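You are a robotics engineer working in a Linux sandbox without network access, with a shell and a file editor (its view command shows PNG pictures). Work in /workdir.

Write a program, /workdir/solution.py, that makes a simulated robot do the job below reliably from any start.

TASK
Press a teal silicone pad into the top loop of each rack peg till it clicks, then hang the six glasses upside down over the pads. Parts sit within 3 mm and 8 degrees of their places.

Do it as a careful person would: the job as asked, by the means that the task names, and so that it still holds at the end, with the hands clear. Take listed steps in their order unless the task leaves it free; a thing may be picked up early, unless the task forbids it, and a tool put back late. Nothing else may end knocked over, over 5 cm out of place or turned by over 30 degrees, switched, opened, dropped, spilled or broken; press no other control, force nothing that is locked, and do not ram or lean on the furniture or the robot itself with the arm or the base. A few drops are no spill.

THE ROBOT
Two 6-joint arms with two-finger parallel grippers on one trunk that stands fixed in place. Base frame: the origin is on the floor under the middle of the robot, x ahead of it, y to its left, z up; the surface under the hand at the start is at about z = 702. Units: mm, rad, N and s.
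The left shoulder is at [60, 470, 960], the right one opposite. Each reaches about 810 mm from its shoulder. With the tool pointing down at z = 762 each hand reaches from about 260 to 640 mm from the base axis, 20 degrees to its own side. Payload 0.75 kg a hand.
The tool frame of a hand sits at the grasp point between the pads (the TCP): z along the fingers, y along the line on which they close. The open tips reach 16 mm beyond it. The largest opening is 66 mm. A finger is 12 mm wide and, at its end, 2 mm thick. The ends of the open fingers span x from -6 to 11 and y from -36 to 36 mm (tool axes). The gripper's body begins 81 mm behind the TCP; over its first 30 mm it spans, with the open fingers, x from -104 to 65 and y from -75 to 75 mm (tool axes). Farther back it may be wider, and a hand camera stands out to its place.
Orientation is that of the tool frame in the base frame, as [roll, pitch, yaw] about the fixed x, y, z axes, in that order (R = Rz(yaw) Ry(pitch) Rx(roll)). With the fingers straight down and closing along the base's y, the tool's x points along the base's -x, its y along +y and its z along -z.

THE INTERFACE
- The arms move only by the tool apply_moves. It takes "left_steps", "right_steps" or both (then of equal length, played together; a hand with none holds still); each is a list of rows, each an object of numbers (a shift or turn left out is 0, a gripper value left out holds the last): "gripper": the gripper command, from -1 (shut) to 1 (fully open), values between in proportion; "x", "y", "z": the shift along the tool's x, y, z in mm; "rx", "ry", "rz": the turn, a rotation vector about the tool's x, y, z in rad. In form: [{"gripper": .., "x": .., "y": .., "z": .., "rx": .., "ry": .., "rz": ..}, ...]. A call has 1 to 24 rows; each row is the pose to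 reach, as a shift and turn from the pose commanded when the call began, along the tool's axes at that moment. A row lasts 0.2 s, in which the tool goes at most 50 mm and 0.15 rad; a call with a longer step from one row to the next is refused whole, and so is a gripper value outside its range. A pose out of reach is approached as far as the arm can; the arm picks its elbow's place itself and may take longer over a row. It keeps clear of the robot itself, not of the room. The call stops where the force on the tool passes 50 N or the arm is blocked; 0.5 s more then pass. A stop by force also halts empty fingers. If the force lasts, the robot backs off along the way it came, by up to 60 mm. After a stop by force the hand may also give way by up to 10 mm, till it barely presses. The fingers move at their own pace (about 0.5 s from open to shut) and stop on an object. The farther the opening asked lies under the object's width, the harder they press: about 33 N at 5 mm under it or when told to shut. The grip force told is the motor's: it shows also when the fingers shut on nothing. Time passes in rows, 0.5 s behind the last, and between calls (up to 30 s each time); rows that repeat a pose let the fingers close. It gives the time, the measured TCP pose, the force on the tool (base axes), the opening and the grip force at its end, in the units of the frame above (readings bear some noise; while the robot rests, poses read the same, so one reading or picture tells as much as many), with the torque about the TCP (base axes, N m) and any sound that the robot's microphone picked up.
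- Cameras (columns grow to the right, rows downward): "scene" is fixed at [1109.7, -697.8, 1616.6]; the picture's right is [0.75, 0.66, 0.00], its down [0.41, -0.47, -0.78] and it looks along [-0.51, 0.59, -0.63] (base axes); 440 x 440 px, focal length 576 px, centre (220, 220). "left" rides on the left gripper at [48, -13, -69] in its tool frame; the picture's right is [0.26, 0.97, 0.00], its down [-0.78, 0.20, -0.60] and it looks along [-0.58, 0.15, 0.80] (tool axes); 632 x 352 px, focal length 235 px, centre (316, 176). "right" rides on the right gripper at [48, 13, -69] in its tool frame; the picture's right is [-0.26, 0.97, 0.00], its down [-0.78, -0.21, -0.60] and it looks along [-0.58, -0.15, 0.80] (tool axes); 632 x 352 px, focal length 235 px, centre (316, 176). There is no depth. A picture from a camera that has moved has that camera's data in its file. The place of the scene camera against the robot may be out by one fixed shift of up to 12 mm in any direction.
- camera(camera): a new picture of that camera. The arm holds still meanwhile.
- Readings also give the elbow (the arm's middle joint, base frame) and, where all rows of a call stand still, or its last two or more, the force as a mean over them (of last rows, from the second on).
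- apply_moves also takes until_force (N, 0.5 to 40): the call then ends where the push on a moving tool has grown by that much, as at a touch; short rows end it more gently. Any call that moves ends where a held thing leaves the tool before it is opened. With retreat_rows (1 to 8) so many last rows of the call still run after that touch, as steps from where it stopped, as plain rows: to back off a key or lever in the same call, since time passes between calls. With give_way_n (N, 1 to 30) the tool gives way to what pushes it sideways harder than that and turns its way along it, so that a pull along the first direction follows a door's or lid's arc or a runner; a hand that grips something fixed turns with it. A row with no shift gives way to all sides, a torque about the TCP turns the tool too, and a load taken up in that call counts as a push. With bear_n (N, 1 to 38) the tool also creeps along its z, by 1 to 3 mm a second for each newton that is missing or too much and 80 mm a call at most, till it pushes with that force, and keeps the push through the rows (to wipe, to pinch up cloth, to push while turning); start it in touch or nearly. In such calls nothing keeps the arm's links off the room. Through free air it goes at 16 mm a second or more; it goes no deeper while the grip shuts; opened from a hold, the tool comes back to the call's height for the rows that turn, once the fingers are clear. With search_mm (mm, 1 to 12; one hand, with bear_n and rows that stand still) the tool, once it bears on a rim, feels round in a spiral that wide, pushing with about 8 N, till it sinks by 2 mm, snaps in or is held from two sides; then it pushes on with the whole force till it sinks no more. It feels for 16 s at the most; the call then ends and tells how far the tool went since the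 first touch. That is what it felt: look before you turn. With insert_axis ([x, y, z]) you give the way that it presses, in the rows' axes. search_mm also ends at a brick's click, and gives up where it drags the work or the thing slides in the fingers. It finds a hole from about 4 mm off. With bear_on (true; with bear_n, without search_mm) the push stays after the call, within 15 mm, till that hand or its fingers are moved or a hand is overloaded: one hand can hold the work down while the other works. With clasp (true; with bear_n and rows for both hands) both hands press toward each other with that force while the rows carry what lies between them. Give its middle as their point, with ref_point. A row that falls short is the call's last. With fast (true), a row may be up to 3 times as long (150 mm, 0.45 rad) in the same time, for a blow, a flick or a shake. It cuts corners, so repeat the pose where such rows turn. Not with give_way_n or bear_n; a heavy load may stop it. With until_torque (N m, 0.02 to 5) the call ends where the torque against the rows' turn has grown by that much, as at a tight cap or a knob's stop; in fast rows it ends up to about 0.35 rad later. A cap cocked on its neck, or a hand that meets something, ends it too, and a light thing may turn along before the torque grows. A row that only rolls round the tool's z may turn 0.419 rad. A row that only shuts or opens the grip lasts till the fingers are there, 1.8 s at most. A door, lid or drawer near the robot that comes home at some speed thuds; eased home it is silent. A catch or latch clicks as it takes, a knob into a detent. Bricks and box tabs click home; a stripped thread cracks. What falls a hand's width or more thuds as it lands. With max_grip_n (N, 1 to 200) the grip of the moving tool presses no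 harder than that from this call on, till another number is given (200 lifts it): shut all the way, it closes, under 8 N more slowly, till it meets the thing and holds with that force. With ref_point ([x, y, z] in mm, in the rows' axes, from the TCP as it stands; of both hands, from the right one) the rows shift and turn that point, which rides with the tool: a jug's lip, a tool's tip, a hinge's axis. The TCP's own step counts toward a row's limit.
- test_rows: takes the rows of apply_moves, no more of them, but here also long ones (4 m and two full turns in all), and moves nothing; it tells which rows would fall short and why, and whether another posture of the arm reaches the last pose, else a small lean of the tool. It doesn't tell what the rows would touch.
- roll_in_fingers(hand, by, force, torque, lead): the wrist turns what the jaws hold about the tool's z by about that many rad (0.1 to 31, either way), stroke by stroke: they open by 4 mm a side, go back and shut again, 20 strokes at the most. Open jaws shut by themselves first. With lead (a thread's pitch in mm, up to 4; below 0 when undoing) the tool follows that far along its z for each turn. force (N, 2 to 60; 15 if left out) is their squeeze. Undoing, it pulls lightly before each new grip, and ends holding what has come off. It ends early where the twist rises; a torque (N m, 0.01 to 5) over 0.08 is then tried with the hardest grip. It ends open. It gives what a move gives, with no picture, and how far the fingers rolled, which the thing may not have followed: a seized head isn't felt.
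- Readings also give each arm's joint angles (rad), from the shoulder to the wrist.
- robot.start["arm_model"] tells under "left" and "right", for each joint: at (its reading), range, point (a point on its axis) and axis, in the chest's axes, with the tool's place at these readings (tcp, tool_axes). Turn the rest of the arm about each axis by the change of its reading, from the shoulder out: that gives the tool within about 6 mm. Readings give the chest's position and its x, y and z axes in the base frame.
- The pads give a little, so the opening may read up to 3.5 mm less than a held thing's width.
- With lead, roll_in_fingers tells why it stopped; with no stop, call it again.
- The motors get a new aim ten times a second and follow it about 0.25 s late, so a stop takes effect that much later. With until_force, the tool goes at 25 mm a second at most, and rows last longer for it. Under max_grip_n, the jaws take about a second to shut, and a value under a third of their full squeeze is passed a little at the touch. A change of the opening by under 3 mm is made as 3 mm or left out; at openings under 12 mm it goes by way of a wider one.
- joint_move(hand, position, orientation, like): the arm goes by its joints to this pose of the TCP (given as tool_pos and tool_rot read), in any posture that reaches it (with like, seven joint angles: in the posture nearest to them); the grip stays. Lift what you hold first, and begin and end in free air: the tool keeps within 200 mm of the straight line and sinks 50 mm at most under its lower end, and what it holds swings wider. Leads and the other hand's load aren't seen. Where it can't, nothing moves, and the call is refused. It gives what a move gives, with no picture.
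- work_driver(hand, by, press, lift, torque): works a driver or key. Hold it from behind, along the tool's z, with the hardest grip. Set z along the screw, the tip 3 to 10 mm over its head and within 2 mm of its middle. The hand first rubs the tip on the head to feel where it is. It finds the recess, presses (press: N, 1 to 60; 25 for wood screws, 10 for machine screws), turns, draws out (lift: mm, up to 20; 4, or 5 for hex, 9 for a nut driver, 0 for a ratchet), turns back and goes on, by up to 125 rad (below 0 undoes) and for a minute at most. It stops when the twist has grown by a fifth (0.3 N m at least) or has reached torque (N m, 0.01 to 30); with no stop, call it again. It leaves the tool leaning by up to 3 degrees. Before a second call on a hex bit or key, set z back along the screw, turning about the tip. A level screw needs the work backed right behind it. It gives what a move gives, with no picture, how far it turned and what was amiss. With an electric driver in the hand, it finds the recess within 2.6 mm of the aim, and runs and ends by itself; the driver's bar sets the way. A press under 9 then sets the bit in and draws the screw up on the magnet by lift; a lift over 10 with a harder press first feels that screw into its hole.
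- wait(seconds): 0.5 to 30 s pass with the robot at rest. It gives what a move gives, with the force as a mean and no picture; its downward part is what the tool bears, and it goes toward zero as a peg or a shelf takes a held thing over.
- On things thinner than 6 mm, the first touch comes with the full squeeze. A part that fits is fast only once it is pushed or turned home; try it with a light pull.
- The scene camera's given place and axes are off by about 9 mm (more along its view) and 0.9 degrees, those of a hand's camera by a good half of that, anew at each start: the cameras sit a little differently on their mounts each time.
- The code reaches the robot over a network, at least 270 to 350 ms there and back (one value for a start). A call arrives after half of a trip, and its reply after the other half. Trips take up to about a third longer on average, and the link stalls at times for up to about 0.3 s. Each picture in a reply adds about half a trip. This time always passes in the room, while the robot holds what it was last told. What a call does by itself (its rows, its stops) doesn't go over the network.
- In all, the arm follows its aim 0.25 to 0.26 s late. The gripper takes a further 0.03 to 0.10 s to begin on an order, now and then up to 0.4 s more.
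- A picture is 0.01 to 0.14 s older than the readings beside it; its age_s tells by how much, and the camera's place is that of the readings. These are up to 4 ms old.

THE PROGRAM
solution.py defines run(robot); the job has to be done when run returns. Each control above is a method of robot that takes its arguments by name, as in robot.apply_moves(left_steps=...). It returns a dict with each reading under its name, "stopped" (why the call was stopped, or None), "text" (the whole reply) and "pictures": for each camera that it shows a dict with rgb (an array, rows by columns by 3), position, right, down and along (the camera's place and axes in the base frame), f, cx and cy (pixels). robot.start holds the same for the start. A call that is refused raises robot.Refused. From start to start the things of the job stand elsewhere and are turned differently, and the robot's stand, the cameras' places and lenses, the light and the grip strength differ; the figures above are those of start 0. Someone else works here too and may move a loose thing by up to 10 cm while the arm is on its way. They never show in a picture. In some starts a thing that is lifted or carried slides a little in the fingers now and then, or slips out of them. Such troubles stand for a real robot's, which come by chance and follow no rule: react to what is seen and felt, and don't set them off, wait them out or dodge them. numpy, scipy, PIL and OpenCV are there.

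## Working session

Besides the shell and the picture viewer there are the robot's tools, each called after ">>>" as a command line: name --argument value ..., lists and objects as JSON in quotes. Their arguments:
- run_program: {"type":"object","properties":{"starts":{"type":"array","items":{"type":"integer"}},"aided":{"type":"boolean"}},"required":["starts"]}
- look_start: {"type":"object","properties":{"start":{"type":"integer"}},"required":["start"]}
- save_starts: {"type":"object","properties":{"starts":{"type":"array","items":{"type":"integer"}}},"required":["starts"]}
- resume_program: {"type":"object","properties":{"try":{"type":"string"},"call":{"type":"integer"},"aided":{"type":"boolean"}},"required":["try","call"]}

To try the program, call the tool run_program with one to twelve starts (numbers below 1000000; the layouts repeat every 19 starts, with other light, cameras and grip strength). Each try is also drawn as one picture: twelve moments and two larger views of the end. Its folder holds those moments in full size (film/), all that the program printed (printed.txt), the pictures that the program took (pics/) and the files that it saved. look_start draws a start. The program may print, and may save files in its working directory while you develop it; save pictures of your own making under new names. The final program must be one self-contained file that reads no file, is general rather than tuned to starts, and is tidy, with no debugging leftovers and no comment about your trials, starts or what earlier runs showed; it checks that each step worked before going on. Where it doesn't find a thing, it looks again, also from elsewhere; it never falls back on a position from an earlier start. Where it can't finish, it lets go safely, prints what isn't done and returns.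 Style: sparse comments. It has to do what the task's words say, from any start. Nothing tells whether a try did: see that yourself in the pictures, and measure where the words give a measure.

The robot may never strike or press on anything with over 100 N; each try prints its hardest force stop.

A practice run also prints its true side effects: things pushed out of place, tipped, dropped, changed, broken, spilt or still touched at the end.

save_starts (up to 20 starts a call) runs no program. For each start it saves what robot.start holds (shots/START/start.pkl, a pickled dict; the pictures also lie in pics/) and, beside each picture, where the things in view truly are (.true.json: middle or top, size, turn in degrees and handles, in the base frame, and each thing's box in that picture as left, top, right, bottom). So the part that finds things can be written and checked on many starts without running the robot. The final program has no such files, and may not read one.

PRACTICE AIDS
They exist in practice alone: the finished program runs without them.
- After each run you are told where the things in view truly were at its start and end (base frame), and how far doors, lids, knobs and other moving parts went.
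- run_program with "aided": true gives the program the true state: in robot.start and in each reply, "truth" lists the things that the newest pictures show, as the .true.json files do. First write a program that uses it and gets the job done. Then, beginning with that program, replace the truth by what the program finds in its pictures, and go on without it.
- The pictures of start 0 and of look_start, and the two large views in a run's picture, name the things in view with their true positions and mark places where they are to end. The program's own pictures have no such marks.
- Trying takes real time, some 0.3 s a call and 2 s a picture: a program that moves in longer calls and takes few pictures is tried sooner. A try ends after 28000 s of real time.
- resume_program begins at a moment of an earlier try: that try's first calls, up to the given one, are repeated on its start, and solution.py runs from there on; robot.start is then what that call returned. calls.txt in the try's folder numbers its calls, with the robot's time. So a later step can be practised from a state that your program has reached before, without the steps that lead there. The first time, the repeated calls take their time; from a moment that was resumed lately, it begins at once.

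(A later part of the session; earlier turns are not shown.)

>>> run_program --starts '[140,137,121,124,125,127,131,133]' --aided true

```text
start 140: the program ran to its end; ended at 1017 s after 488 calls; force stops 0; side effects: drip tray was pushed out of place; picture: runs/137_start140/film.png
truly, at the start (base frame, mm): embossed glass middle [473.0, 445.0, 747.0], turned 47.0 degrees; embossed glass middle [676.0, 390.0, 747.0], turned -178.0 degrees; embossed glass middle [382.0, 210.0, 747.0], turned 95.0 degrees; embossed glass middle [612.0, 133.0, 747.0], turned 13.0 degrees; embossed glass middle [651.0, 253.0, 747.0], turned 76.0 degrees; embossed glass middle [533.0, 237.0, 747.0], turned 7.0 degrees; silicone pad middle [542.0, -317.0, 703.0], turned 0.0 degrees; silicone pad middle [436.0, -158.0, 703.0], turned 127.0 degrees; silicone pad middle [285.0, -167.0, 703.0], turned -75.0 degrees; silicone pad middle [459.0, -297.0, 703.0], turned -115.0 degrees; silicone pad middle [443.0, -237.0, 703.0], turned -88.0 degrees; silicone pad middle [550.0, -384.0, 703.0], turned -99.0 degrees; glass rack middle [578.0, -60.0, 810.0], turned -83.0 degrees; folded paper middle [591.0, -360.0, 701.0], its own corners [[587.0, -297.0, 708.0], [589.0, -423.0, 695.0], [596.0, -423.0, 695.0], [592.0, -297.0, 708.0]], 100% lying open; drip tray middle [578.0, -60.0, 703.0], turned -83.0 degrees; folded paper middle [679.0, -283.0, 701.0], its own corners [[621.0, -342.0, 695.0], [714.0, -287.0, 695.0], [678.0, -249.0, 695.0], [618.0, -338.0, 695.0]], 100% lying open
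truly, at the end (base frame, mm): embossed glass middle [473.0, 445.0, 747.0], turned 47.0 degrees; embossed glass middle [676.0, 390.0, 747.0], turned -178.0 degrees; embossed glass middle [382.0, 210.0, 747.0], turned 95.0 degrees; embossed glass middle [612.0, 133.0, 747.0], turned 13.0 degrees; embossed glass middle [651.0, 253.0, 747.0], turned 76.0 degrees; embossed glass middle [533.0, 237.0, 747.0], turned 7.0 degrees; silicone pad middle [356.0, -281.0, 865.0], turned 12.0 degrees; silicone pad middle [407.0, -60.0, 865.0], turned 14.0 degrees; silicone pad middle [269.0, -187.0, 865.0], turned -95.0 degrees; silicone pad middle [338.0, -124.0, 865.0], turned -32.0 degrees; silicone pad middle [494.0, -154.0, 865.0], turned -74.0 degrees; silicone pad middle [424.0, -218.0, 865.0], turned -27.0 degrees; glass rack middle [388.0, -165.0, 810.0], turned -137.0 degrees; drip tray middle [387.0, -166.0, 703.0], turned -137.0 degrees; folded paper middle [591.0, -360.0, 701.0], its own corners [[587.0, -297.0, 708.0], [589.0, -423.0, 695.0], [596.0, -423.0, 695.0], [592.0, -297.0, 708.0]], 100% lying open
truly, parts that move: tea box flap turns from 0 (shut) to 160 (open) degrees: 119.5 at the start, 119.5 to 119.5 on the way, 119.5 at the end

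start 137: the program ran to its end; ended at 725 s after 346 calls; force stops 0; side effects: drip tray was pushed out of place; picture: runs/137_start137/film.png
truly, at the start (base frame, mm): embossed glass middle [339.0, 394.0, 750.0], turned -60.0 degrees; embossed glass middle [605.0, 467.0, 750.0], turned 13.0 degrees; embossed glass middle [403.0, 272.0, 750.0], turned 17.0 degrees; embossed glass middle [528.0, 153.0, 750.0], turned 37.0 degrees; embossed glass middle [530.0, 330.0, 750.0], turned 91.0 degrees; embossed glass middle [618.0, 228.0, 750.0], turned 114.0 degrees; silicone pad middle [541.0, -408.0, 706.0], turned 120.0 degrees; silicone pad middle [449.0, -84.0, 706.0], turned -94.0 degrees; silicone pad middle [425.0, -298.0, 706.0], turned -165.0 degrees; silicone pad middle [454.0, -168.0, 706.0], turned 59.0 degrees; silicone pad middle [658.0, -192.0, 706.0], turned -17.0 degrees; silicone pad middle [582.0, -270.0, 706.0], turned -53.0 degrees; glass rack middle [594.0, -22.0, 812.0], turned -74.0 degrees
truly, at the end (base frame, mm): embossed glass middle [339.0, 394.0, 750.0], turned -60.0 degrees; embossed glass middle [605.0, 467.0, 750.0], turned 13.0 degrees; embossed glass middle [403.0, 272.0, 750.0], turned 17.0 degrees; embossed glass middle [528.0, 153.0, 750.0], turned 37.0 degrees; embossed glass middle [530.0, 330.0, 750.0], turned 91.0 degrees; embossed glass middle [618.0, 228.0, 750.0], turned 114.0 degrees; silicone pad middle [410.0, -55.0, 868.0], turned 130.0 degrees; silicone pad middle [500.0, -146.0, 868.0], turned 24.0 degrees; silicone pad middle [365.0, -278.0, 868.0], turned 90.0 degrees; silicone pad middle [276.0, -186.0, 868.0], turned 94.0 degrees; silicone pad middle [342.0, -121.0, 868.0],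 turned 107.0 degrees; silicone pad middle [432.0, -213.0, 868.0], turned -9.0 degrees; glass rack middle [394.0, -161.0, 812.0], turned -136.0 degrees; drip tray middle [394.0, -161.0, 705.0], turned -135.0 degrees
truly, parts that move: tea box flap turns from 0 (shut) to 160 (open) degrees: 136.7 at the start, 136.7 to 136.7 on the way, 136.7 at the end; bottle flip cap turns from 0 (shut) to 150 (open) degrees: 138.2 at the start, 138.2 to 138.2 on the way, 138.2 at the end

start 121: the program crashed; ended at 1222 s after 586 calls; force stops 0; side effects: drip tray was pushed out of place; picture: runs/137_start121/film.png
truly, at the start (base frame, mm): embossed glass middle [473.0, 445.0, 747.0], turned 47.0 degrees; embossed glass middle [676.0, 390.0, 747.0], turned -178.0 degrees; embossed glass middle [382.0, 210.0, 747.0], turned 95.0 degrees; embossed glass middle [612.0, 133.0, 747.0], turned 13.0 degrees; embossed glass middle [651.0, 253.0, 747.0], turned 76.0 degrees; embossed glass middle [533.0, 236.0, 747.0], turned 7.0 degrees; silicone pad middle [541.0, -317.0, 703.0], turned 0.0 degrees; silicone pad middle [436.0, -158.0, 703.0], turned 127.0 degrees; silicone pad middle [285.0, -168.0, 703.0], turned -75.0 degrees; silicone pad middle [459.0, -297.0, 703.0], turned -115.0 degrees; silicone pad middle [443.0, -237.0, 703.0], turned -88.0 degrees; silicone pad middle [550.0, -384.0, 703.0], turned -99.0 degrees; glass rack middle [578.0, -60.0, 810.0], turned -83.0 degrees; drip tray middle [578.0, -60.0, 703.0], turned -83.0 degrees
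truly, at the end (base frame, mm): embossed glass middle [473.0, 445.0, 747.0], turned 47.0 degrees; embossed glass middle [676.0, 390.0, 747.0], turned -178.0 degrees; embossed glass middle [382.0, 210.0, 747.0], turned 95.0 degrees; embossed glass middle [612.0, 133.0, 747.0], turned 13.0 degrees; embossed glass middle [651.0, 253.0, 747.0], turned 76.0 degrees; embossed glass middle [533.0, 236.0, 747.0], turned 7.0 degrees; silicone pad middle [356.0, -282.0, 865.0], turned 55.0 degrees; silicone pad middle [495.0, -154.0, 865.0], turned 34.0 degrees; silicone pad middle [425.0, -219.0, 865.0], turned -109.0 degrees; silicone pad middle [338.0, -124.0, 865.0], turned -40.0 degrees; silicone pad middle [408.0, -60.0, 865.0], turned -72.0 degrees; silicone pad middle [279.0, -195.0, 706.0], turned 169.0 degrees; glass rack middle [388.0, -165.0, 810.0], turned -137.0 degrees; drip tray middle [387.0, -166.0, 703.0], turned -138.0 degrees; folded paper middle [591.0, -360.0, 701.0], its own corners [[587.0, -297.0, 708.0], [589.0, -423.0, 695.0], [596.0, -423.0, 695.0], [592.0, -297.0, 708.0]], 100% lying open
truly, parts that move: tea box flap turns from 0 (shut) to 160 (open) degrees: 119.5 at the start, 119.5 to 119.5 on the way, 119.5 at the end
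Traceback (most recent call last):
  File "solution.py", line 2209, in run
    def run(robot): _run(Spy(robot))
                    ~~~~^^^^^^^^^^^^
  File "solution.py", line 2256, in _run
    for step in (clear_way,bring_rack,fit_next_pad): persist(cell,step)
                                                     ~~~~~~~^^^^^^^^^^^
  File "solution.py", line 2097, in persist
    if step(cell, failures):
       ~~~~^^^^^^^^^^^^^^^^
  File "solution.py", line 1487, in fit_next_pad
    arm = take_pad(cell, -failures % len(cell.pads))
  File "solution.py", line 1385, in take_pad
    arm, grip = go_over_pad(cell, pad)
                ~~~~~~~~~~~^^^^^^^^^^^
  File "solution.py", line 1350, in go_over_pad
    raise Failed("a pad lies where no hand can get at it")
<run_path>.Failed: a pad lies where no hand can get at it

start 124: the program crashed; ended at 1252 s after 615 calls; force stops 0; side effects: drip tray was pushed out of place; picture: runs/137_start124/film.png
truly, at the start (base frame, mm): embossed glass middle [374.0, 408.0, 751.0], turned -100.0 degrees; embossed glass middle [483.0, 389.0, 751.0], turned -54.0 degrees; embossed glass middle [373.0, 155.0, 751.0], turned -68.0 degrees; embossed glass middle [503.0, 240.0, 751.0], turned 36.0 degrees; embossed glass middle [645.0, 448.0, 751.0], turned 47.0 degrees; embossed glass middle [652.0, 301.0, 751.0], turned 125.0 degrees; silicone pad middle [395.0, -20.0, 707.0], turned 86.0 degrees; silicone pad middle [444.0, -307.0, 707.0], turned -135.0 degrees; silicone pad middle [348.0, -147.0, 707.0], turned 157.0 degrees; silicone pad middle [509.0, -147.0, 707.0], turned 121.0 degrees; silicone pad middle [443.0, -72.0, 707.0], turned 106.0 degrees; silicone pad middle [472.0, -220.0, 707.0],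 turned 3.0 degrees; glass rack middle [561.0, 56.0, 813.0], turned -80.0 degrees; drip tray middle [561.0, 56.0, 706.0], turned -80.0 degrees; folded paper middle [591.0, -243.0, 704.0], its own corners [[584.0, -180.0, 712.0], [593.0, -306.0, 699.0], [600.0, -306.0, 699.0], [589.0, -180.0, 712.0]], 100% lying open; folded paper middle [679.0, -166.0, 705.0], its own corners [[628.0, -230.0, 703.0], [714.0, -166.0, 699.0], [674.0, -131.0, 699.0], [624.0, -226.0, 703.0]], 100% lying open
truly, at the end (base frame, mm): embossed glass middle [374.0, 408.0, 751.0], turned -100.0 degrees; embossed glass middle [483.0, 389.0, 751.0], turned -54.0 degrees; embossed glass middle [373.0, 155.0, 751.0], turned -68.0 degrees; embossed glass middle [503.0, 240.0, 751.0], turned 36.0 degrees; embossed glass middle [645.0, 448.0, 751.0], turned 47.0 degrees; embossed glass middle [652.0, 301.0, 751.0], turned 125.0 degrees; silicone pad middle [314.0, -205.0, 869.0], turned 156.0 degrees; silicone pad middle [391.0, -344.0, 869.0], turned -176.0 degrees; silicone pad middle [179.0, -13.0, 707.0], turned 164.0 degrees; silicone pad middle [470.0, -173.0, 869.0], turned 1.0 degrees; silicone pad middle [354.0, -119.0, 869.0], turned -45.0 degrees; silicone pad middle [430.0, -259.0, 869.0], turned -82.0 degrees; glass rack middle [375.0, -224.0, 813.0], turned -115.0 degrees; drip tray middle [376.0, -225.0, 706.0], turned -115.0 degrees; folded paper middle [591.0, -243.0, 704.0], its own corners [[584.0, -180.0, 712.0], [593.0, -306.0, 699.0], [600.0, -306.0, 699.0], [589.0, -180.0, 712.0]], 100% lying open; crisp box middle [549.0, -493.0, 722.0], turned -101.0 degrees
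truly, parts that move: tea box flap turns from 0 (shut) to 160 (open) degrees: 155.1 at the start, 155.1 to 155.1 on the way, 155.1 at the end; bottle flip cap turns from 0 (shut) to 150 (open) degrees: 128 at the start, 128 to 128 on the way, 128 at the end
Traceback (most recent call last):
  File "solution.py", line 2209, in run
    def run(robot): _run(Spy(robot))
                    ~~~~^^^^^^^^^^^^
  File "solution.py", line 2256, in _run
    for step in (clear_way,bring_rack,fit_next_pad): persist(cell,step)
                                                     ~~~~~~~^^^^^^^^^^^
  File "solution.py", line 2097, in persist
    if step(cell, failures):
       ~~~~^^^^^^^^^^^^^^^^
  File "solution.py", line 1487, in fit_next_pad
    arm = take_pad(cell, -failures % len(cell.pads))
  File "solution.py", line 1385, in take_pad
    arm, grip = go_over_pad(cell, pad)
                ~~~~~~~~~~~^^^^^^^^^^^
  File "solution.py", line 1350, in go_over_pad
    raise Failed("a pad lies where no hand can get at it")
<run_path>.Failed: a pad lies where no hand can get at it

start 125: the program crashed; ended at 1121 s after 547 calls; force stops 0; side effects: drip tray was pushed out of place; picture: runs/137_start125/film.png
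truly, at the start (base frame, mm): embossed glass middle [374.0, 344.0, 765.0], turned 13.0 degrees; embossed glass middle [484.0, 480.0, 765.0], turned 41.0 degrees; embossed glass middle [411.0, 224.0, 765.0], turned 152.0 degrees; embossed glass middle [538.0, 189.0, 765.0], turned 22.0 degrees; embossed glass middle [731.0, 272.0, 765.0], turned 90.0 degrees; embossed glass middle [628.0, 191.0, 765.0], turned 89.0 degrees; silicone pad middle [441.0, -390.0, 721.0], turned -172.0 degrees; silicone pad middle [388.0, -39.0, 721.0], turned -12.0 degrees; silicone pad middle [332.0, -385.0, 721.0], turned -34.0 degrees; silicone pad middle [484.0, -301.0, 721.0], turned 178.0 degrees; silicone pad middle [535.0, -239.0, 721.0], turned 91.0 degrees; silicone pad middle [389.0, -174.0, 721.0], turned -17.0 degrees; glass rack middle [557.0, -36.0, 828.0], turned -84.0 degrees; drip tray middle [557.0, -36.0, 721.0], turned -84.0 degrees
truly, at the end (base frame, mm): embossed glass middle [374.0, 344.0, 765.0], turned 13.0 degrees; embossed glass middle [484.0, 480.0, 765.0], turned 41.0 degrees; embossed glass middle [411.0, 224.0, 765.0], turned 152.0 degrees; embossed glass middle [538.0, 189.0, 765.0], turned 22.0 degrees; embossed glass middle [731.0, 272.0, 765.0], turned 90.0 degrees; embossed glass middle [628.0, 191.0, 765.0], turned 89.0 degrees; silicone pad middle [256.0, -60.0, 721.0], turned -117.0 degrees; silicone pad middle [277.0, -470.0, 721.0], turned -14.0 degrees; silicone pad middle [483.0, -194.0, 883.0], turned 140.0 degrees; silicone pad middle [430.0, -270.0, 884.0], turned 97.0 degrees; silicone pad middle [255.0, 2.0, 721.0], turned 5.0 degrees; glass rack middle [383.0, -233.0, 828.0], turned -122.0 degrees; drip tray middle [383.0,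 -234.0, 721.0], turned -122.0 degrees; folded paper middle [565.0, -336.0, 719.0], its own corners [[562.0, -273.0, 726.0], [561.0, -399.0, 713.0], [568.0, -399.0, 713.0], [567.0, -273.0, 726.0]], 100% lying open; folded paper middle [614.0, -382.0, 716.0], its own corners [[626.0, -321.0, 713.0], [596.0, -441.0, 721.0], [603.0, -443.0, 721.0], [632.0, -322.0, 714.0]], 100% lying open; folded paper middle [628.0, -363.0, 721.0], its own corners [[567.0, -357.0, 719.0], [656.0, -386.0, 718.0], [661.0, -350.0, 716.0], [568.0, -352.0, 718.0]], 100% lying open
truly, parts that move: tea box flap turns from 0 (shut) to 160 (open) degrees: 107 at the start, 107 to 107 on the way, 107 at the end
Traceback (most recent call last):
  File "solution.py", line 2209, in run
    def run(robot): _run(Spy(robot))
                    ~~~~^^^^^^^^^^^^
  File "solution.py", line 2256, in _run
    for step in (clear_way,bring_rack,fit_next_pad): persist(cell,step)
                                                     ~~~~~~~^^^^^^^^^^^
  File "solution.py", line 2097, in persist
    if step(cell, failures):
       ~~~~^^^^^^^^^^^^^^^^
  File "solution.py", line 1484, in fit_next_pad
    clear_loop(cell, peg)
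    ~~~~~~~~~~^^^^^^^^^^^
  File "solution.py", line 1415, in clear_loop
    set_aside(cell, lift_pad(cell, arm, pad, shift((pad - expected)[:3, 3]) @ grip))
                    ~~~~~~~~^^^^^^^^^^^^^^^^^^^^^^^^^^^^^^^^^^^^^^^^^^^^^^^^^^^^^^^
  File "solution.py", line 1372, in lift_pad
    raise Failed("a pad has moved")
<run_path>.Failed: a pad has moved

start 127: the program ran to its end; ended at 868 s after 395 calls; force stops 0; side effects: drip tray was pushed out of place; picture: runs/137_start127/film.png
truly, at the start (base frame, mm): embossed glass middle [332.0, 488.0, 757.0], turned -32.0 degrees; embossed glass middle [673.0, 448.0, 757.0], turned -94.0 degrees; embossed glass middle [351.0, 362.0, 757.0], turned -69.0 degrees; embossed glass middle [348.0, 231.0, 757.0], turned -150.0 degrees; embossed glass middle [572.0, 375.0, 757.0], turned 95.0 degrees; embossed glass middle [683.0, 254.0, 757.0], turned -83.0 degrees; silicone pad middle [514.0, -230.0, 714.0], turned 104.0 degrees; silicone pad middle [573.0, -60.0, 714.0], turned -149.0 degrees; silicone pad middle [375.0, -251.0, 714.0], turned 134.0 degrees; silicone pad middle [396.0, 32.0, 714.0], turned 84.0 degrees; silicone pad middle [432.0, -67.0, 714.0], turned 12.0 degrees; silicone pad middle [516.0, -118.0, 714.0], turned 171.0 degrees; glass rack middle [536.0, 110.0, 818.0], turned -79.0 degrees; folded paper middle [574.0, -187.0, 711.0], its own corners [[564.0, -125.0, 719.0], [577.0, -251.0, 706.0], [584.0, -250.0, 706.0], [570.0, -124.0, 719.0]], 100% lying open; drip tray middle [536.0, 110.0, 713.0], turned -79.0 degrees; tea box flap middle [571.0, -287.0, 777.0], turned to 143.0 degrees (shut 0.0, open 160.0)
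truly, at the end (base frame, mm): embossed glass middle [332.0, 488.0, 757.0], turned -32.0 degrees; embossed glass middle [673.0, 448.0, 757.0], turned -94.0 degrees; embossed glass middle [351.0, 362.0, 757.0], turned -69.0 degrees; embossed glass middle [348.0, 231.0, 757.0], turned -150.0 degrees; embossed glass middle [572.0, 375.0, 757.0], turned 95.0 degrees; embossed glass middle [683.0, 254.0, 757.0], turned -83.0 degrees; silicone pad middle [450.0, -158.0, 872.0], turned 67.0 degrees; silicone pad middle [276.0, -297.0, 872.0], turned -61.0 degrees; silicone pad middle [422.0, -247.0, 872.0], turned -13.0 degrees; silicone pad middle [330.0, -121.0, 872.0], turned -16.0 degrees; silicone pad middle [396.0, -334.0, 872.0], turned 24.0 degrees; silicone pad middle [303.0, -210.0, 872.0], turned -107.0 degrees; glass rack middle [365.0, -220.0, 818.0], turned -107.0 degrees; drip tray middle [365.0, -220.0, 713.0], turned -107.0 degrees; tea box flap middle [565.0, -281.0, 760.0], turned to 143.0 degrees (shut 0.0, open 160.0); crisp box middle [535.0, -438.0, 729.0], turned -99.0 degrees
truly, parts that move: tea box flap turns from 0 (shut) to 160 (open) degrees: 143 at the start, 143 to 143 on the way, 143 at the end; bottle flip cap turns from 0 (shut) to 150 (open) degrees: 131 at the start, 131 to 131 on the way, 131 at the end

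start 131: the program ran to its end; ended at 853 s after 394 calls; force stops 0; side effects: drip tray was pushed out of place; picture: runs/137_start131/film.png
truly, at the start (base frame, mm): embossed glass middle [369.0, 39.0, 763.0], turned 106.0 degrees; embossed glass middle [344.0, 448.0, 763.0], turned 0.0 degrees; embossed glass middle [403.0, 315.0, 763.0], turned 163.0 degrees; embossed glass middle [509.0, 199.0, 763.0], turned 33.0 degrees; embossed glass middle [706.0, 352.0, 763.0], turned 50.0 degrees; embossed glass middle [718.0, 194.0, 763.0], turned 98.0 degrees; silicone pad middle [380.0, -131.0, 720.0], turned 99.0 degrees; silicone pad middle [488.0, -195.0, 720.0], turned 101.0 degrees; silicone pad middle [352.0, -373.0, 720.0], turned 4.0 degrees; silicone pad middle [601.0, -157.0, 720.0], turned -21.0 degrees; silicone pad middle [533.0, -327.0, 720.0], turned -28.0 degrees; silicone pad middle [495.0, -270.0, 720.0], turned -51.0 degrees; glass rack middle [554.0, 20.0, 824.0], turned -75.0 degrees; drip tray middle [554.0, 20.0, 720.0], turned -75.0 degrees; folded paper middle [612.0, -274.0, 718.0], its own corners [[598.0, -213.0, 725.0], [619.0, -337.0, 713.0], [626.0, -336.0, 713.0], [604.0, -212.0, 725.0]], 100% lying open
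truly, at the end (base frame, mm): embossed glass middle [310.0, 35.0, 763.0], turned 101.0 degrees; embossed glass middle [344.0, 448.0, 763.0], turned 0.0 degrees; embossed glass middle [403.0, 315.0, 763.0], turned 163.0 degrees; embossed glass middle [509.0, 199.0, 763.0], turned 33.0 degrees; embossed glass middle [706.0, 352.0, 763.0], turned 50.0 degrees; embossed glass middle [718.0, 194.0, 763.0], turned 98.0 degrees; silicone pad middle [398.0, -350.0, 877.0], turned 33.0 degrees; silicone pad middle [478.0, -186.0, 877.0], turned -176.0 degrees; silicone pad middle [366.0, -131.0, 877.0], turned -28.0 degrees; silicone pad middle [286.0, -295.0, 877.0], turned 72.0 degrees; silicone pad middle [437.0, -269.0, 877.0], turned 11.0 degrees; silicone pad middle [326.0, -214.0, 877.0], turned 34.0 degrees; glass rack middle [385.0, -233.0, 824.0], turned -116.0 degrees; drip tray middle [386.0, -234.0, 720.0], turned -116.0 degrees; folded paper middle [612.0, -274.0, 718.0], its own corners [[598.0, -213.0, 725.0], [619.0, -337.0, 713.0], [626.0, -336.0, 713.0], [604.0, -212.0, 725.0]], 100% lying open; crisp box middle [593.0, -527.0, 735.0], turned -96.0 degrees
truly, parts that move: tea box flap turns from 0 (shut) to 160 (open) degrees: 130.6 at the start, 130.6 to 130.6 on the way, 130.6 at the end

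start 133: the program ran to its end; ended at 677 s after 323 calls; force stops 0; side effects: drip tray was pushed out of place; picture: runs/137_start133/film.png
truly, at the start (base frame, mm): embossed glass middle [382.0, 405.0, 754.0], turned -75.0 degrees; embossed glass middle [507.0, 433.0, 754.0], turned -70.0 degrees; embossed glass middle [414.0, 233.0, 754.0], turned -18.0 degrees; embossed glass middle [552.0, 224.0, 754.0], turned 31.0 degrees; embossed glass middle [694.0, 382.0, 754.0], turned 76.0 degrees; embossed glass middle [756.0, 221.0, 754.0], turned -162.0 degrees; silicone pad middle [433.0, -37.0, 709.0], turned 77.0 degrees; silicone pad middle [473.0, -287.0, 709.0], turned -97.0 degrees; silicone pad middle [320.0, -17.0, 709.0], turned -104.0 degrees; silicone pad middle [406.0, -137.0, 709.0], turned 27.0 degrees; silicone pad middle [473.0, -222.0, 709.0], turned 86.0 degrees; silicone pad middle [531.0, -301.0, 709.0], turned -85.0 degrees; glass rack middle [574.0, 17.0, 816.0], turned -85.0 degrees; drip tray middle [574.0, 17.0, 709.0], turned -85.0 degrees; folded paper middle [580.0, -283.0, 707.0], its own corners [[577.0, -220.0, 714.0], [576.0, -346.0, 702.0], [583.0, -346.0, 702.0], [583.0, -220.0, 714.0]], 100% lying open; folded paper middle [675.0, -202.0, 707.0], its own corners [[598.0, -229.0, 702.0], [705.0, -219.0, 702.0], [689.0, -170.0, 702.0], [596.0, -224.0, 702.0]], 100% lying open
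truly, at the end (base frame, mm): embossed glass middle [382.0, 405.0, 754.0], turned -75.0 degrees; embossed glass middle [507.0, 433.0, 754.0], turned -70.0 degrees; embossed glass middle [414.0, 233.0, 754.0], turned -18.0 degrees; embossed glass middle [552.0, 224.0, 754.0], turned 31.0 degrees; embossed glass middle [694.0, 382.0, 754.0], turned 76.0 degrees; embossed glass middle [756.0, 221.0, 754.0], turned -162.0 degrees; silicone pad middle [275.0, -284.0, 871.0], turned -131.0 degrees; silicone pad middle [387.0, -345.0, 871.0], turned -61.0 degrees; silicone pad middle [365.0, -119.0, 871.0], turned -113.0 degrees; silicone pad middle [319.0, -202.0, 871.0], turned 107.0 degrees; silicone pad middle [432.0, -264.0, 871.0], turned -2.0 degrees; silicone pad middle [477.0, -181.0, 871.0], turned -66.0 degrees; glass rack middle [380.0, -225.0, 816.0], turned -119.0 degrees; drip tray middle [381.0, -225.0, 709.0], turned -119.0 degrees; folded paper middle [580.0, -283.0, 707.0], its own corners [[577.0, -220.0, 714.0], [576.0, -346.0, 702.0], [583.0, -346.0, 702.0], [583.0, -220.0, 714.0]], 100% lying open; crisp box middle [517.0, -528.0, 724.0], turned -106.0 degrees
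truly, parts that move: tea box flap turns from 0 (shut) to 160 (open) degrees: 147.8 at the start, 147.8 to 147.8 on the way, 147.8 at the end
```

```bash
cd /workdir && cat L F; for s in 121 124 125; do echo == $s; grep -n -i -E "press|touch|push|lies|fail|perched|aside|slip|doesn|moved" runs/137_start$s/printed.txt | cut -c1-170 | tail -n 130 | head -130; done | head -c 29000
```

```text
#!/bin/bash
# L [run-prefix] : log without sightings
d=$(ls -d /workdir/runs/${1}* | tail -1); echo $d; grep -v ' sight \|SAVED' $d/log.txt | sed 's/  */ /g; s/\[ /[/g; s/array//g' | cut -c1-170; tail -3 $d/printed.txt
#!/bin/bash
# F run : failures and ends of each start
for d in /workdir/runs/${1}*; do echo "== $(basename $d)"; grep 'FAILED\|END\| ! \|slide: off' $d/log.txt | grep -v 'None snap' | sed 's/  */ /g; s/\[ /[/g; s/(the readings.*//; s/hand out of reach, approached as far as the arm can/OOR/' | cut -c1-140; done
== 121
13:    if step(cell, failures):
16:    arm = take_pad(cell, -failures % len(cell.pads))
21:    raise Failed("a pad lies where no hand can get at it")
22:<run_path>.Failed: a pad lies where no hand can get at it
== 124
13:    if step(cell, failures):
16:    arm = take_pad(cell, -failures % len(cell.pads))
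21:    raise Failed("a pad lies where no hand can get at it")
22:<run_path>.Failed: a pad lies where no hand can get at it
== 125
13:    if step(cell, failures):
19:    set_aside(cell, lift_pad(cell, arm, pad, shift((pad - expected)[:3, 3]) @ grip))
22:    raise Failed("a pad has moved")
23:<run_path>.Failed: a pad has moved
```

```bash
cd /workdir && diff src_136/i_pads.py src/i_pads.py; diff -rq src_136 src; cat src/b_arm.py src/z_run.py
```

```text
167,170c167,170
< def push_home(arm, tool):
<     """Touches down right over a pose, then presses harder and harder till there is a click or the fingers slide."""
<     target, arm.heard = place(tool, TIP), ""
<     for allowed in (1.3, 1.4, 1.6, 1.9, np.inf):
---
> def touch_down(arm, tool):
>     """Sets the hand down right over a pose, and not high up, as when a plug rests on the wire. Returns its aim."""
>     target, lowest = place(tool, TIP), np.inf
>     for lenience in np.linspace(0, 1, 6):
174c174
<         if nearest(place(arm.tool, TIP), target) < allowed + 0.5:
---
>         if nearest(place(arm.tool, TIP), target) < 2.2 + lenience:
177,186c177,200
<         touch = place(arm.tool, TIP)
<         if nearest(touch, target) < allowed or "snap" in arm.heard:
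<             break
<         tool = shift((target - touch) * [0.5, 0.5, 0]) @ tool
<     for force in (12, 19, 26, 33, 39):
<         if "snap" in arm.heard or place(arm.tool, TIP)[2] < touch[2] - 2.5:
<             break
<         arm.push(tool, -force * Z)
<         LOG('   push', force, place(arm.tool, TIP) - target, arm.force, arm.width)
<     arm.push(arm.tool, -2 * Z)
---
>         miss = place(arm.tool, TIP) - target
>         lowest, allowed = min(lowest, miss[2]), max(1.3 + lenience, 2 * (miss[2] < 3.6))
>         if "snap" in arm.heard or norm(miss[:2]) < allowed and miss[2] < min(lowest + 2.5, 4.9 + 8 * lenience):
>             return tool
>         tool = shift(miss * [-0.5, -0.5, 0]) @ tool
>     raise Failed("a pad doesn't find into its loop")
> 
> 
> def push_home(arm, tool):
>     """Presses harder and harder till there is a click or the fingers slide. A pad that is left loose and off the
>     middle counts as a failure, since it would fall if it were let go."""
>     arm.heard = ""
>     aimed, touch = touch_down(arm, tool), place(arm.tool, TIP)
>     with suppress(Failed):
>         for force in (12, 19, 26, 33, 39):
>             if "snap" in arm.heard or place(arm.tool, TIP)[2] < touch[2] - 2.5:
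>                 break
>             arm.push(aimed, -force * Z)
>             LOG('   push', force, place(arm.tool, TIP) - place(tool, TIP), arm.force, arm.width)
>     pressed = place(arm.tool, TIP)
>     with suppress(Failed):
>         arm.push(arm.tool, -2 * Z)
>     if "snap" not in arm.heard and (nearest(pressed, touch) > 1.4 or nearest(pressed, place(tool, TIP)) > 1.8):
>         raise Failed("a pad slips aside on its loop")
194c208
<     tools = shift(cell.seat(peg) + 0.8 * np.sign(LOOPS[peg, 0]) * X) @ turn(2, SPINS) @ inv(held)
---
>     tools = shift(cell.seat(peg) + (0.8 * np.sign(LOOPS[peg, 0]) - 0.4, -0.3, 0)) @ turn(2, SPINS) @ inv(held)
205,206c219
<         with suppress(Failed):
<             push_home(arm, cell.sight_rack(arm, view) @ seated @ inv(held))
---
>         push_home(arm, cell.sight_rack(arm, view) @ seated @ inv(held))
Files src_136/i_pads.py and src/i_pads.py differ
# ---- Arms

OPEN = 66.0
TIP = np.array([2.8, 0, 16])
STIFFNESS = np.array([43, 265, 227, 78, 37, 10.4]) * 1e3
MOST_GIVE = np.array([0.2, 0.08, 0.06, 0.08, 0.1, 0.05])


def nominal_eye(side):
    s = -MIRROR[side]
    u, _, v = np.linalg.svd([[0.256 * s, -0.7757, -0.5768], [0.967, 0.2054 * s, 0.1528 * s], [0, -0.5968, 0.8025]])
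    return pose(u @ v, [48, -13.1 * s, -69.6 - 0.8 * s])


def stride(before, after):
    """The length of a step, or of one that takes as long as its turn."""
    step = untwist(inv(before) @ after)
    return np.maximum(norm(step[..., 3:]), 340 * norm(step[..., :3]))


class Arm:
    """Moves in true coordinates: it allows for its mount, its joints' zero errors, their sag and their sticking."""

    def __init__(self, robot, side):
        self.robot, self.side = robot, side
        self.zero, self.mount, self.eye = np.zeros(6), np.eye(4), nominal_eye(side)
        self.lean, self.heard = np.zeros(6), ""
        self.pad = self.glass = None  # the pose of what it holds, in the tool's frame
        self.read(robot.start)
        self.goal = self.q

    def read(self, reply):
        told = np.delete(reply[self.side + "_joint angles"], 2)
        tool = pose(Rotation.from_euler("xyz", reply[self.side + "_tool_rot"]).as_matrix(),
                    reply[self.side + "_tool_pos"])
        fine = inverse(self.side, pose(blend(tool, links(self.side, told)[2], 0.5), tool[:3, 3]))
        self.q = fine if np.abs(fine - told).max() < 0.02 else told
        self.width = reply[self.side + "_width"]
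        self.force = np.array(reply[self.side + "_force"])
        self.stopped = reply.get("stopped")
        self.heard += str(reply.get("heard", ""))

    def forward(self, q):
        return self.mount @ links(self.side, q + self.zero)[2]

    def inverse(self, tool):
        return inverse(self.side, inv(self.mount) @ tool) - self.zero

    @property
    def tool(self):
        return self.forward(self.q)

    @property
    def camera(self):
        return self.tool @ self.eye

    @property
    def holds_foot(self):
        return self.glass is not None and self.glass[2, 2] > 0

    def leeway(self, tools):
        """How far the joints stay from their limits at these poses; negative out of reach."""
        q = self.inverse(tools)
        return np.nan_to_num(np.minimum(q - LOWEST, HIGHEST - q).min(-1), nan=-1.0)

    def rates(self, q, point):
        """How a point of the tool moves with each joint."""
        return (place(self.forward(q + 1e-4 * np.eye(6)), point) - place(self.forward(q), point)) / 1e-4

    def friction(self, q):
        """By how much each joint sticks, and by how much it sags."""
        reach = norm((links(self.side, q)[1][:3, 3] - SHOULDER[self.side])[:2])
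        play = np.array([5.5, max(0.027 * reach - 2, 3), 6.5, 1, 1, 4.5])
        return play * 0.8e-3, np.array([0, 0.027 * reach + 2, 13, 0, 0, 0]) * 1e-3

    def follow(self, path, loaded=False, rest=2, width=None):
        """Plays joint angles as rows, counted from where the arm is or, if it is loaded, from its last goal."""
        path = list(path) + [path[-1]] * rest
        if not loaded:
            self.goal = self.q
        while path:
            origin = inv(links(self.side, self.goal + self.lean - self.friction(self.goal)[1])[2])
            poses = [np.eye(4)]
            while path and len(poses) < 24 and norm(untwist(poses[-1])[:3]) < 1.8:
                q = path.pop(0)
                play, sag = self.friction(q)
                self.lean, self.goal = np.clip(self.lean + play * (q - self.goal) / 0.002, -play, play), q
                last, new = poses[-1], origin @ links(self.side, q + self.lean - sag)[2]
                poses += [new] if stride(last, new) < 49 else [blend(last, new, 0.5), new]
            rows = [dict(zip(("rx", "ry", "rz", "x", "y", "z"), untwist(new).tolist())) for new in poses[1:]]
            if width is not None:
                rows[0]["gripper"] = float(2 * width / OPEN - 1)
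            try:
                self.read(self.robot.apply_moves(**{self.side + "_steps": rows}))
            except self.robot.Refused as reason:
                self.stopped = f"refused: {reason}"
            if self.stopped:
                self.goal = self.q
                raise Failed(f"the {self.side} arm was {self.stopped}")

    def pace(self, dense, speed):
        """Rows along a finely sampled joint path, eased at both ends; speed in mm/s."""
        if not np.abs(np.diff(dense, axis=0)).max() < 0.6:
            raise Failed(f"the {self.side} arm can't reach")
        tools = self.forward(dense)
        along = np.r_[0, np.cumsum(stride(tools[:-1], tools[1:]) + 1e-6)]
        for count in itertools.count(1):
            rate = np.minimum(np.minimum(np.arange(1, count + 1), np.arange(count, 0, -1)) / 3, 1)
            if rate.sum() * speed * 0.2 >= along[-1]:
                at = np.cumsum(rate) / rate.sum() * along[-1]
                return np.stack([np.interp(at, along, joint) for joint in dense.T], -1)

    def route(self, stops, speed):
        legs = [self.inverse(blend(a, b, np.linspace(0, 1, 16))) for a, b in zip(stops, stops[1:])]
        return self.pace(np.vstack(legs), speed)

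    def line(self, *tools, speed=120, loaded=False, width=None):
        self.follow(self.route([self.forward(self.goal if loaded else self.q), *tools], speed), loaded, width=width)

    def swing(self, tool):
        self.follow(self.pace(np.linspace(self.q, self.inverse(tool), 24), 200))

    def rise(self, by, speed=70):
        self.line(shift(by * Z) @ self.tool, speed=speed)

    @contextmanager
    def dip(self, way_out=Z):
        """Whatever happens meanwhile, the hand afterwards comes straight out again as far as it went in."""
        entry = self.tool
        try:
            yield
        finally:
            self.line(shift(max((entry - self.tool)[:3, 3] @ way_out, 0) * way_out) @ self.tool, speed=70)

    def settle(self, tool, within, part=shift(TIP)):
        """Brings a part of the tool to its place, within so much along its axes. The wrist, which sticks least,
        does the last bit."""
        target, ease = (tool @ part)[:3, 3], 1e-3 * np.array([0.25, 0.12, 0.2, 1, 1, 0.1])
        for slack in np.linspace(1, 2.2, 13):
            now = self.tool @ part
            miss = target - now[:3, 3]
            if norm(miss @ now[:3, :3] / within) < slack:
                break
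            if norm(miss) > 4 or norm(untwist(inv(self.tool) @ tool)[:3]) > 1.5 * DEG:
                self.line(tool, speed=40)
            else:
                rates = self.rates(self.q, part[:3, 3]) * ease[:, None]
                self.follow([self.q + ease * (rates @ np.linalg.solve(rates.T @ rates + 2e-4 * np.eye(3), miss))])
        LOG('    settle', round((slack - 1) * 10), miss @ now[:3, :3]) if slack > 1.65 else 0

    def lower(self, tool, beyond=16):
        """Goes down to a pose, and on till the load rests on something."""
        for depth in range(1, beyond, 2):
            self.line(shift(-depth * Z) @ tool, speed=15, loaded=True)
            if self.tool[2, 3] > tool[2, 3] - depth + 4:
                break

    def wound_up(self, q, force):
        """The goal at which the soft joints, held at these angles, make the fingertips exert this force."""
        return np.clip(q + self.rates(q, TIP) @ force / STIFFNESS, LOWEST, HIGHEST)

    def push(self, tool, force, speed=20):
        self.follow(self.pace(np.linspace(self.goal, self.wound_up(self.inverse(tool), force), 8), speed), True)

    def drag(self, tools, speed):
        """Leads a load along these poses, keeping ahead of it by as much as the soft joints give."""
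        path = self.inverse(tools) + np.clip(self.goal - self.q, -MOST_GIVE, MOST_GIVE)
        self.follow(self.pace(np.vstack([self.goal, np.clip(path, LOWEST, HIGHEST)]), speed), True)
        LOG('  lag', (self.tool - tools[-1])[:3, 3].round(), ((self.goal - self.q) * 1e3).round(), self.width, round(norm(self.force))) if VERBOSE else 0

    def outward(self, point):
        return unit((point - SHOULDER[self.side]) * [1, 1, 0])

    def heave(self, tool):
        """Moves a load that the shoulder can hold but hardly raise; rather than that, the hand goes farther out."""
        tools = shift(np.outer(range(30), self.outward(tool[:3, 3]))) @ tool
        for _ in range(5):
            raising = np.maximum(self.q[1] - self.inverse(tools)[:, 1], 0)
            self.drag(tools[[np.argmin(np.nan_to_num(raising, nan=1))]], 60)
            if self.tool[2, 3] > tool[2, 3] - 3:
                break

    def relax(self):
        with suppress(Failed):
            self.follow(self.pace(np.array([self.goal, self.q]), 100), True)

    def grip(self, width):
        self.follow([self.goal], True, 3, width)
        return self.width

    def release(self, width):
        self.pad = self.glass = None
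        for _ in range(3):
            with suppress(Failed):
                if self.grip(width) > width - 0.7:
                    break

    def look(self):
        rgb = np.asarray(self.robot.camera(camera=self.side)["pictures"][self.side]["rgb"], np.uint8)
        return View(rgb, self.camera, finger_mask(self.eye, self.width))
# ---- The job

def hang_next_glass(cell, failures):
    free = [peg for peg in PEG_ORDER if peg not in cell.hung]
    if not free:
        cell.regrips = 0
        return all(inspect_peg(cell, peg) for peg in PEG_ORDER) and not cell.regrips
    if cell.right.glass is None:
        if failures and inspect_peg(cell, free[0]):  # a glass that slipped may have fallen onto its peg
            return False
        fetch_glass(cell, failures)
    if cell.right.glass is not None:
        hang_glass(cell, free[0])
    return False


def fetch_glass(cell, failures):
    """Gets a glass into the right hand, or else a step nearer to that."""
    if cell.glasses:
        arm = take_glass(cell, np.argsort(nearest(cell.glasses, SHOULDER["left"]))[failures % len(cell.glasses)])
        if arm is cell.left and angle_between(arm.tool[:3, 2], -Z) < 24 * DEG:
            hand_over(cell)
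        else:
            set_aside(cell, arm)
    elif failures and cell.fallen:
        retrieve_glass(cell, cell.fallen.pop(failures % len(cell.fallen)))
    else:
        raise Failed("a glass wasn't found")


def empty_hands(cell, keep_glass=False):
    for arm in cell.arms.values():
        if arm.width < 1.2:
            arm.pad = arm.glass = None
        if arm.pad is not None or arm.glass is not None and not (keep_glass and arm.holds_foot):
            set_aside(cell, arm)


def recover(cell):
    near = cell.arms[cell.at_work or "right"].tool[:3, 3]
    empty_hands(cell, keep_glass=True)
    try:
        cell.seek_rack()
    except Failed:
        empty_hands(cell)
        cell.seek_rack()
    if cell.right.glass is None:
        cell.survey(near=near)


def persist(cell, step):
    """Repeats a step till it reports the end. After a failure the table is looked over anew."""
    failures = 0
    for _ in range(40):
        SAVE(cell, step.__name__)
        try:
            if failures:
                recover(cell)
            if step(cell, failures):
                return
            failures = 0
        except Failed as reason:
            LOG('FAILED', reason)
            failures += 1
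            if failures > 6:
                raise
    raise Failed("the work doesn't come to an end")


def fill_rack(cell, views):
    cell.survey(views)
    for step in (clear_way, bring_rack, fit_next_pad, hang_next_glass):
        persist(cell, step)


def park(cell):
    for arm in cell.arms.values():
        cell.travel(arm, rest_pose(arm))


def succeeds(stage, *arguments):
    try:
        stage(*arguments)
    except Failed as reason:
        print("Broke off a step:", reason)
        return False
    return True


def work(cell):
    """The rack is drawn near to be filled. Things that it hems in there can be got at once it is back in its place."""
    first_views, cell.home = cell.calibrate(), cell.rack
    LOG(gauge(cell))
    for views in (first_views, [], []):
        filled = succeeds(fill_rack, cell, views)
        persist(cell, return_rack)
        if filled and all_centred(cell):
            break


def run(robot):
    cell = Cell(robot)
    succeeds(work, cell)
    succeeds(park, cell)
    LOG('END', np.array(list(cell.hung.values())))
    FINAL()
    missing = {"pads aren't in": 6 - len(cell.padded), "glasses aren't hung": 6 - len(cell.hung),
               "glasses may hang off the middle of their pads": sum(off > 3 for off in cell.hung.values())}
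    for what, count in missing.items():
        if count:
            print(f"Not done: {count} {what}")
    if cell.home is not None and apart(cell.home, cell.rack) > 47:
        print("Not done: the rack isn't back in its place")
```

```bash
cd /workdir && ./F 137 | grep -v slide:; for s in 121 124; do echo == $s; ./L 137_start$s | grep -E "^ ?[0-9. ]*(press|touch|push|lies|FAILED|perched|aside|held)|snap" | cut -c1-130 > /tmp/l$s; wc -l /tmp/l$s; done; ./L 137_start121 | tail -n 150 | cut -c1-140
```

```text
== 137_start121
393 820 ! None thud
394 820 FAILED a pad doesn't stay in its loop
426 886 FAILED a pad lies where no hand can get at it
458 953 FAILED a pad lies where no hand can get at it
490 1020 FAILED a pad lies where no hand can get at it
522 1088 FAILED a pad lies where no hand can get at it
554 1155 FAILED a pad lies where no hand can get at it
586 1222 FAILED a pad lies where no hand can get at it
== 137_start124
239 507 FAILED a pad isn't where it was seen
275 584 FAILED a pad lies where no hand can get at it
387 796 FAILED a pad lies where no hand can get at it
425 872 FAILED a pad lies where no hand can get at it
463 947 FAILED a pad lies where no hand can get at it
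501 1023 FAILED a pad lies where no hand can get at it
539 1099 FAILED a pad lies where no hand can get at it
577 1176 FAILED a pad lies where no hand can get at it
615 1252 FAILED a pad lies where no hand can get at it
== 137_start125
278 585 FAILED a pad doesn't stay in its loop
315 660 FAILED a pad has moved
364 757 FAILED a pad has moved
412 852 FAILED a pad has moved
463 952 FAILED a pad has moved
499 1025 FAILED a pad has moved
547 1121 FAILED a pad has moved
== 137_start127
294 666 FAILED a pad has moved
== 137_start131
== 137_start133
== 137_start137
== 137_start140
251 533 FAILED a pad doesn't find into its loop
389 815 FAILED the right arm finds no clear way
== 121
96 /tmp/l121
== 124
64 /tmp/l124
121 269 aside [258. -7. 712.11] lean 0.41
126 283 in the way [0] []
128 287 pad right [436.9 -159.39 712.22] [0.09 0.21 0.1 ] 0.98 lean 0.0 
130 290 between [-0.3 0.87 1.28] 0.98
131 293 gripped 31.8
133 295 held [-0.37 0.15 -0.16] 1.0 31.8
133 295 aside [291. -381. 712.11] lean 0.38
138 309 in the way [] []
164 369 survey 9 pads [[290.0, -382.0], [258.0, -327.0], [542.0, -319.0], [259.0, -8.0], [259.0, -74.0], [550.0, -384.0]] glasses [[384.0, 2
164 369 in the way [] []
167 376 find [49, 212, 211, 64]
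167 376 true glass rack [578.0, -60.0, 810.0] est-true [0.29 0.3 -0.48] tilt 0 yaw -83.0
167 376 slide: off 208.55 [579.1 -61.95] 6.44
167 376 hold right -89.61 -15.0 0.0 90.0 23.82 16 16 [617.49 365.39]
190 425 find [30, 220, 218, 39]
190 425 true glass rack [392.0, -167.0, 810.0] est-true [0.6 0.48 -0.46] tilt 0 yaw -137.0
190 425 slide: off 5.84 [392.41 -167.01] -47.63
192 430 pad right [290.5 -381.39 712.34] [0.1 0.18 0.19] 1.0 lean 15.0 
197 438 between [-0.06 0.33 0.97] 1.0
198 440 gripped 31.8
200 443 held [0.23 0.15 -0.31] 1.0 31.8
200 443 press 0 44 35.0 [6.67] 0.62
203 451 held [-0.02 0.02 0.01] 0.97 31.8
205 456 touch [0.17 0.07 2.02]
206 458 push 5 [0.65 0.46 1.69] [0.9 1.2 13.5] 32.5
207 461 push 12 [-0.03 0.05 1.57] [-1.2 -0.8 15.6] 32.5
208 463 push 19 [-0.42 -0.02 1.68] [-4.6 -2.5 21.1] 32.5
209 466 push 26 [-1.49 -0.95 -0.05] [3.3 3.5 26.4] 32.5
210 468 ! None snap
210 468 push 33 [-2.1 -1.73 -3.5 ] [6.1 4. 28.8] 32.5
214 477 lies [-0.03 5.26 0.02 1.56 -0.41 2.29]
214 477 detour 0.43
216 483 pad right [258.07 -326.59 712.56] [-0.05 0.7 0.11] 1.0 lean 15.0 
220 489 between [0.26 0.45 0.48] 0.98
221 491 gripped 31.8
223 494 held [0.16 0.11 -0.29] 1.0 31.8
223 494 press 1 44 145.0 [7.22] 0.64
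223 494 detour 0.34
226 501 held [-0.01 0.02 -0.1 ] 1.0 31.8
228 506 touch [-1.04 -0.34 3.1 ]
229 508 push 5 [-0.69 0.17 2.48] [-2.2 -0.9 12.1] 32.5
230 510 push 12 [-0.27 0.49 2.38] [0.2 -0.7 19.7] 32.5
231 512 push 19 [0.24 0.39 1.17] [-1.2 -1.2 25.2] 32.5
232 514 ! None snap
232 514 push 26 [0.25 0.37 -2.74] [-1.6 -1.2 27.9] 32.5
236 522 lies [-0.06 -0.61 0. 0.6 -0.25 2.48]
238 527 pad right [541.44 -317.98 712.54] [-0.55 0.72 0.02] 1.0 lean 0.0 
241 532 between [-0.08 0.32 0.45] 0.98
242 534 gripped 31.8
244 536 held [0.11 0.2 -0.04] 0.83 31.8
244 536 press 2 44 145.0 [7.23] 0.77
247 544 held [0.09 0. -0.23] 1.0 31.8
249 548 touch [0.33 0.12 5.46]
250 550 push 5 [0.66 0.25 5.34] [-1.4 -0.7 17.7] 32.5
258 563 settle 8 [-0.51 -0.28 0.56]
259 565 touch [0.13 0.56 5.44]
260 567 push 5 [1.23 1.27 5.22] [2.2 1.4 17. ] 32.5
269 581 settle 9 [0.57 0.96 -0.51]
270 583 touch [0.89 -1.53 5.47]
271 585 push 5 [2.44 -0.78 5.05] [0.6 0.6 14.3] 32.5
278 596 settle 7 [0.04 -0.11 0.01]
279 598 touch [-1.8 0.41 5.24]
280 600 push 5 [-1.46 0.66 4.94] [-2.9 -1.4 16.1] 32.5
281 602 push 12 [-1.34 0.66 4.73] [-2.4 -1.6 21.4] 32.5
282 604 push 19 [-1.35 0.54 3.54] [-0.8 0.9 24.8] 32.5
283 606 push 26 [-1.66 0.32 1.84] [0.2 2. 27.6] 32.5
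287 614 lies [0.08 -0.65 0. -0.15 0. 3.45]
287 614 press 2 14 145.0 [11.95] 0.8
292 623 touch [-0.12 -0.18 1.85]
293 625 push 5 [0.55 0.33 0.84] [2.4 0.4 13.8] 14.5
294 627 push 12 [0.57 0.57 0.85] [0.7 0.6 17. ] 14.5
295 629 push 19 [0.55 0.57 0.65] [-1.3 -1.3 24.4] 14.5
296 631 ! None snap
296 631 push 26 [0.27 0.34 -0.26] [1.5 1.8 28.6] 14.5
300 638 lies [0.03 -1.1 0. 0.33 0.07 2.36]
302 643 pad right [259.5 -6.54 712.36] [0.49 1.85 0. ] 0.9 lean 0.0 
307 651 between [-0.9 -0.1 1.04] 1.0
308 653 gripped 31.8
310 656 held [0.25 0.19 -0.24] 1.0 31.8
310 656 press 3 44 145.0 [7.19] 0.48
313 662 held [-0.35 -0.13 0.4 ] 0.97 31.8
317 670 touch [0.57 2.62 7.16]
321 677 touch [1.87 -0.26 9.19]
322 679 push 5 [1.7 -1.67 2.31] [3.1 3.1 9. ] 32.5
326 686 touch [-1.05 0.53 3.74]
327 689 push 5 [-0.83 0.97 3.64] [2.1 2. 10.6] 32.5
328 691 push 12 [-0.81 0.98 3.54] [-1.5 -0.5 15.3] 32.5
329 693 push 19 [-0.8 1.08 3.43] [3.3 3.3 22.5] 32.5
330 695 push 26 [-0.8 0.65 1.33] [0.9 -0.3 25.5] 32.5
331 698 ! None snap
331 698 push 33 [-1.05 0.34 -1.46] [1.8 2.1 29.7] 32.5
335 706 lies [0.01 -1.31 0. -0.25 -0.11 2.67]
337 710 pad right [259.23 -72.46 712.28] [0.57 1.88 -0.02] 0.88 lean 0.0 
342 718 between [-0.89 0.08 0.73] 1.0
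343 720 gripped 31.8
345 722 held [-0.34 0.09 -0.18] 1.0 31.8
345 722 press 4 44 -180.0 [7.71] 0.8
348 729 held [-0.32 0.16 0.4 ] 1.0 32.5
352 736 touch [0.88 0.97 5.24]
353 739 push 5 [1.01 1.22 3.54] [0.5 1.3 10.6] 32.5
354 741 push 12 [0.9 1.25 3.35] [-2.9 -2.1 18.4] 32.5
355 743 push 19 [0.9 1.25 3.25] [1.3 3. 21.9] 32.5
356 745 push 26 [0.81 0.94 1.25] [1.6 3.5 26.6] 32.5
357 748 ! None snap
357 748 push 33 [0.24 0.59 -1.53] [0.9 1.2 28.3] 32.5
361 756 lies [0.12 -0.77 -0.02 -0.16 0.17 3.03]
363 761 pad right [549.41 -385.72 712.46] [-0.64 -1.96 -0.01] 1.0 lean 0.0 
366 766 between [-0.81 0.04 0.48] 0.98
367 768 gripped 31.8
369 771 held [0.02 0.05 -0.2 ] 1.0 31.8
369 771 press 5 44 180.0 [7.72] 0.78
372 779 held [-0.33 0.21 0.51] 0.94 32.5
374 783 touch [0.93 0.52 4.2 ]
375 785 push 5 [1.44 0.75 4.11] [-1.1 1.4 16.9] 32.5
380 794 touch [-0.36 2.65 8.89]
386 804 touch [0.52 0.52 8.8 ]
387 806 push 5 [0.22 0.89 5.49] [-2.3 -1.8 15.6] 32.5
388 808 push 12 [0.05 0.17 4.11] [-1.2 0.1 21. ] 32.5
389 810 push 19 [0.25 0.06 3.61] [-3.5 -2.4 25.3] 32.5
390 813 push 26 [0.2 -0.04 1.9 ] [-1.7 -2.4 27.6] 32.5
393 820 ! None thud
394 820 lies False
394 820 FAILED a pad doesn't stay in its loop
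396 823 find [27, 159, 159, 36]
396 823 true glass rack [388.0, -165.0, 810.0] est-true [0.58 -0.31 -0.11] tilt 0 yaw -137.0
423 878 survey 12 pads [[282.0, -194.0]] glasses [[384.0, 208.0], [614.0, 132.0], [653.0, 250.0], [534.0, 235.0], [678.0, 388.0], [478.0, 44
426 886 FAILED a pad lies where no hand can get at it
428 890 find [22, 152, 152, 35]
428 890 true glass rack [388.0, -165.0, 810.0] est-true [0.64 -0.15 -0.1 ] tilt 0 yaw -137.0
455 945 survey 12 pads [[281.0, -194.0]] glasses [[614.0, 132.0], [653.0, 250.0], [384.0, 210.0], [534.0, 235.0], [678.0, 388.0], [478.0, 44
458 953 FAILED a pad lies where no hand can get at it
460 957 find [24, 148, 150, 35]
460 957 true glass rack [388.0, -165.0, 810.0] est-true [0.43 0.33 -0.06] tilt 0 yaw -137.0
487 1012 survey 12 pads [[281.0, -194.0]] glasses [[614.0, 132.0], [653.0, 250.0], [384.0, 210.0], [534.0, 235.0], [678.0, 388.0], [478.0, 4
490 1020 FAILED a pad lies where no hand can get at it
492 1024 find [26, 142, 144, 31]
492 1024 true glass rack [388.0, -165.0, 810.0] est-true [0.65 0.07 -0.07] tilt 0 yaw -137.0
519 1080 survey 12 pads [[281.0, -194.0]] glasses [[614.0, 132.0], [384.0, 208.0], [653.0, 250.0], [534.0, 235.0], [678.0, 388.0], [476.0, 4
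522 1088 FAILED a pad lies where no hand can get at it
524 1092 find [26, 157, 157, 35]
524 1092 true glass rack [388.0, -165.0, 810.0] est-true [0.43 -0.17 -0.04] tilt 0 yaw -137.0
551 1147 survey 12 pads [[281.0, -194.0]] glasses [[614.0, 132.0], [653.0, 250.0], [384.0, 210.0], [534.0, 235.0], [678.0, 388.0], [478.0, 4
554 1155 FAILED a pad lies where no hand can get at it
556 1159 find [22, 145, 144, 31]
556 1159 true glass rack [388.0, -165.0, 810.0] est-true [0.09 -0.29 -0.01] tilt 0 yaw -137.0
583 1214 survey 12 pads [[281.0, -194.0]] glasses [[653.0, 250.0], [614.0, 132.0], [384.0, 210.0], [534.0, 235.0], [678.0, 388.0], [478.0, 4
586 1222 FAILED a pad lies where no hand can get at it
  File "solution.py", line 1350, in go_over_pad
    raise Failed("a pad lies where no hand can get at it")
<run_path>.Failed: a pad lies where no hand can get at it
```

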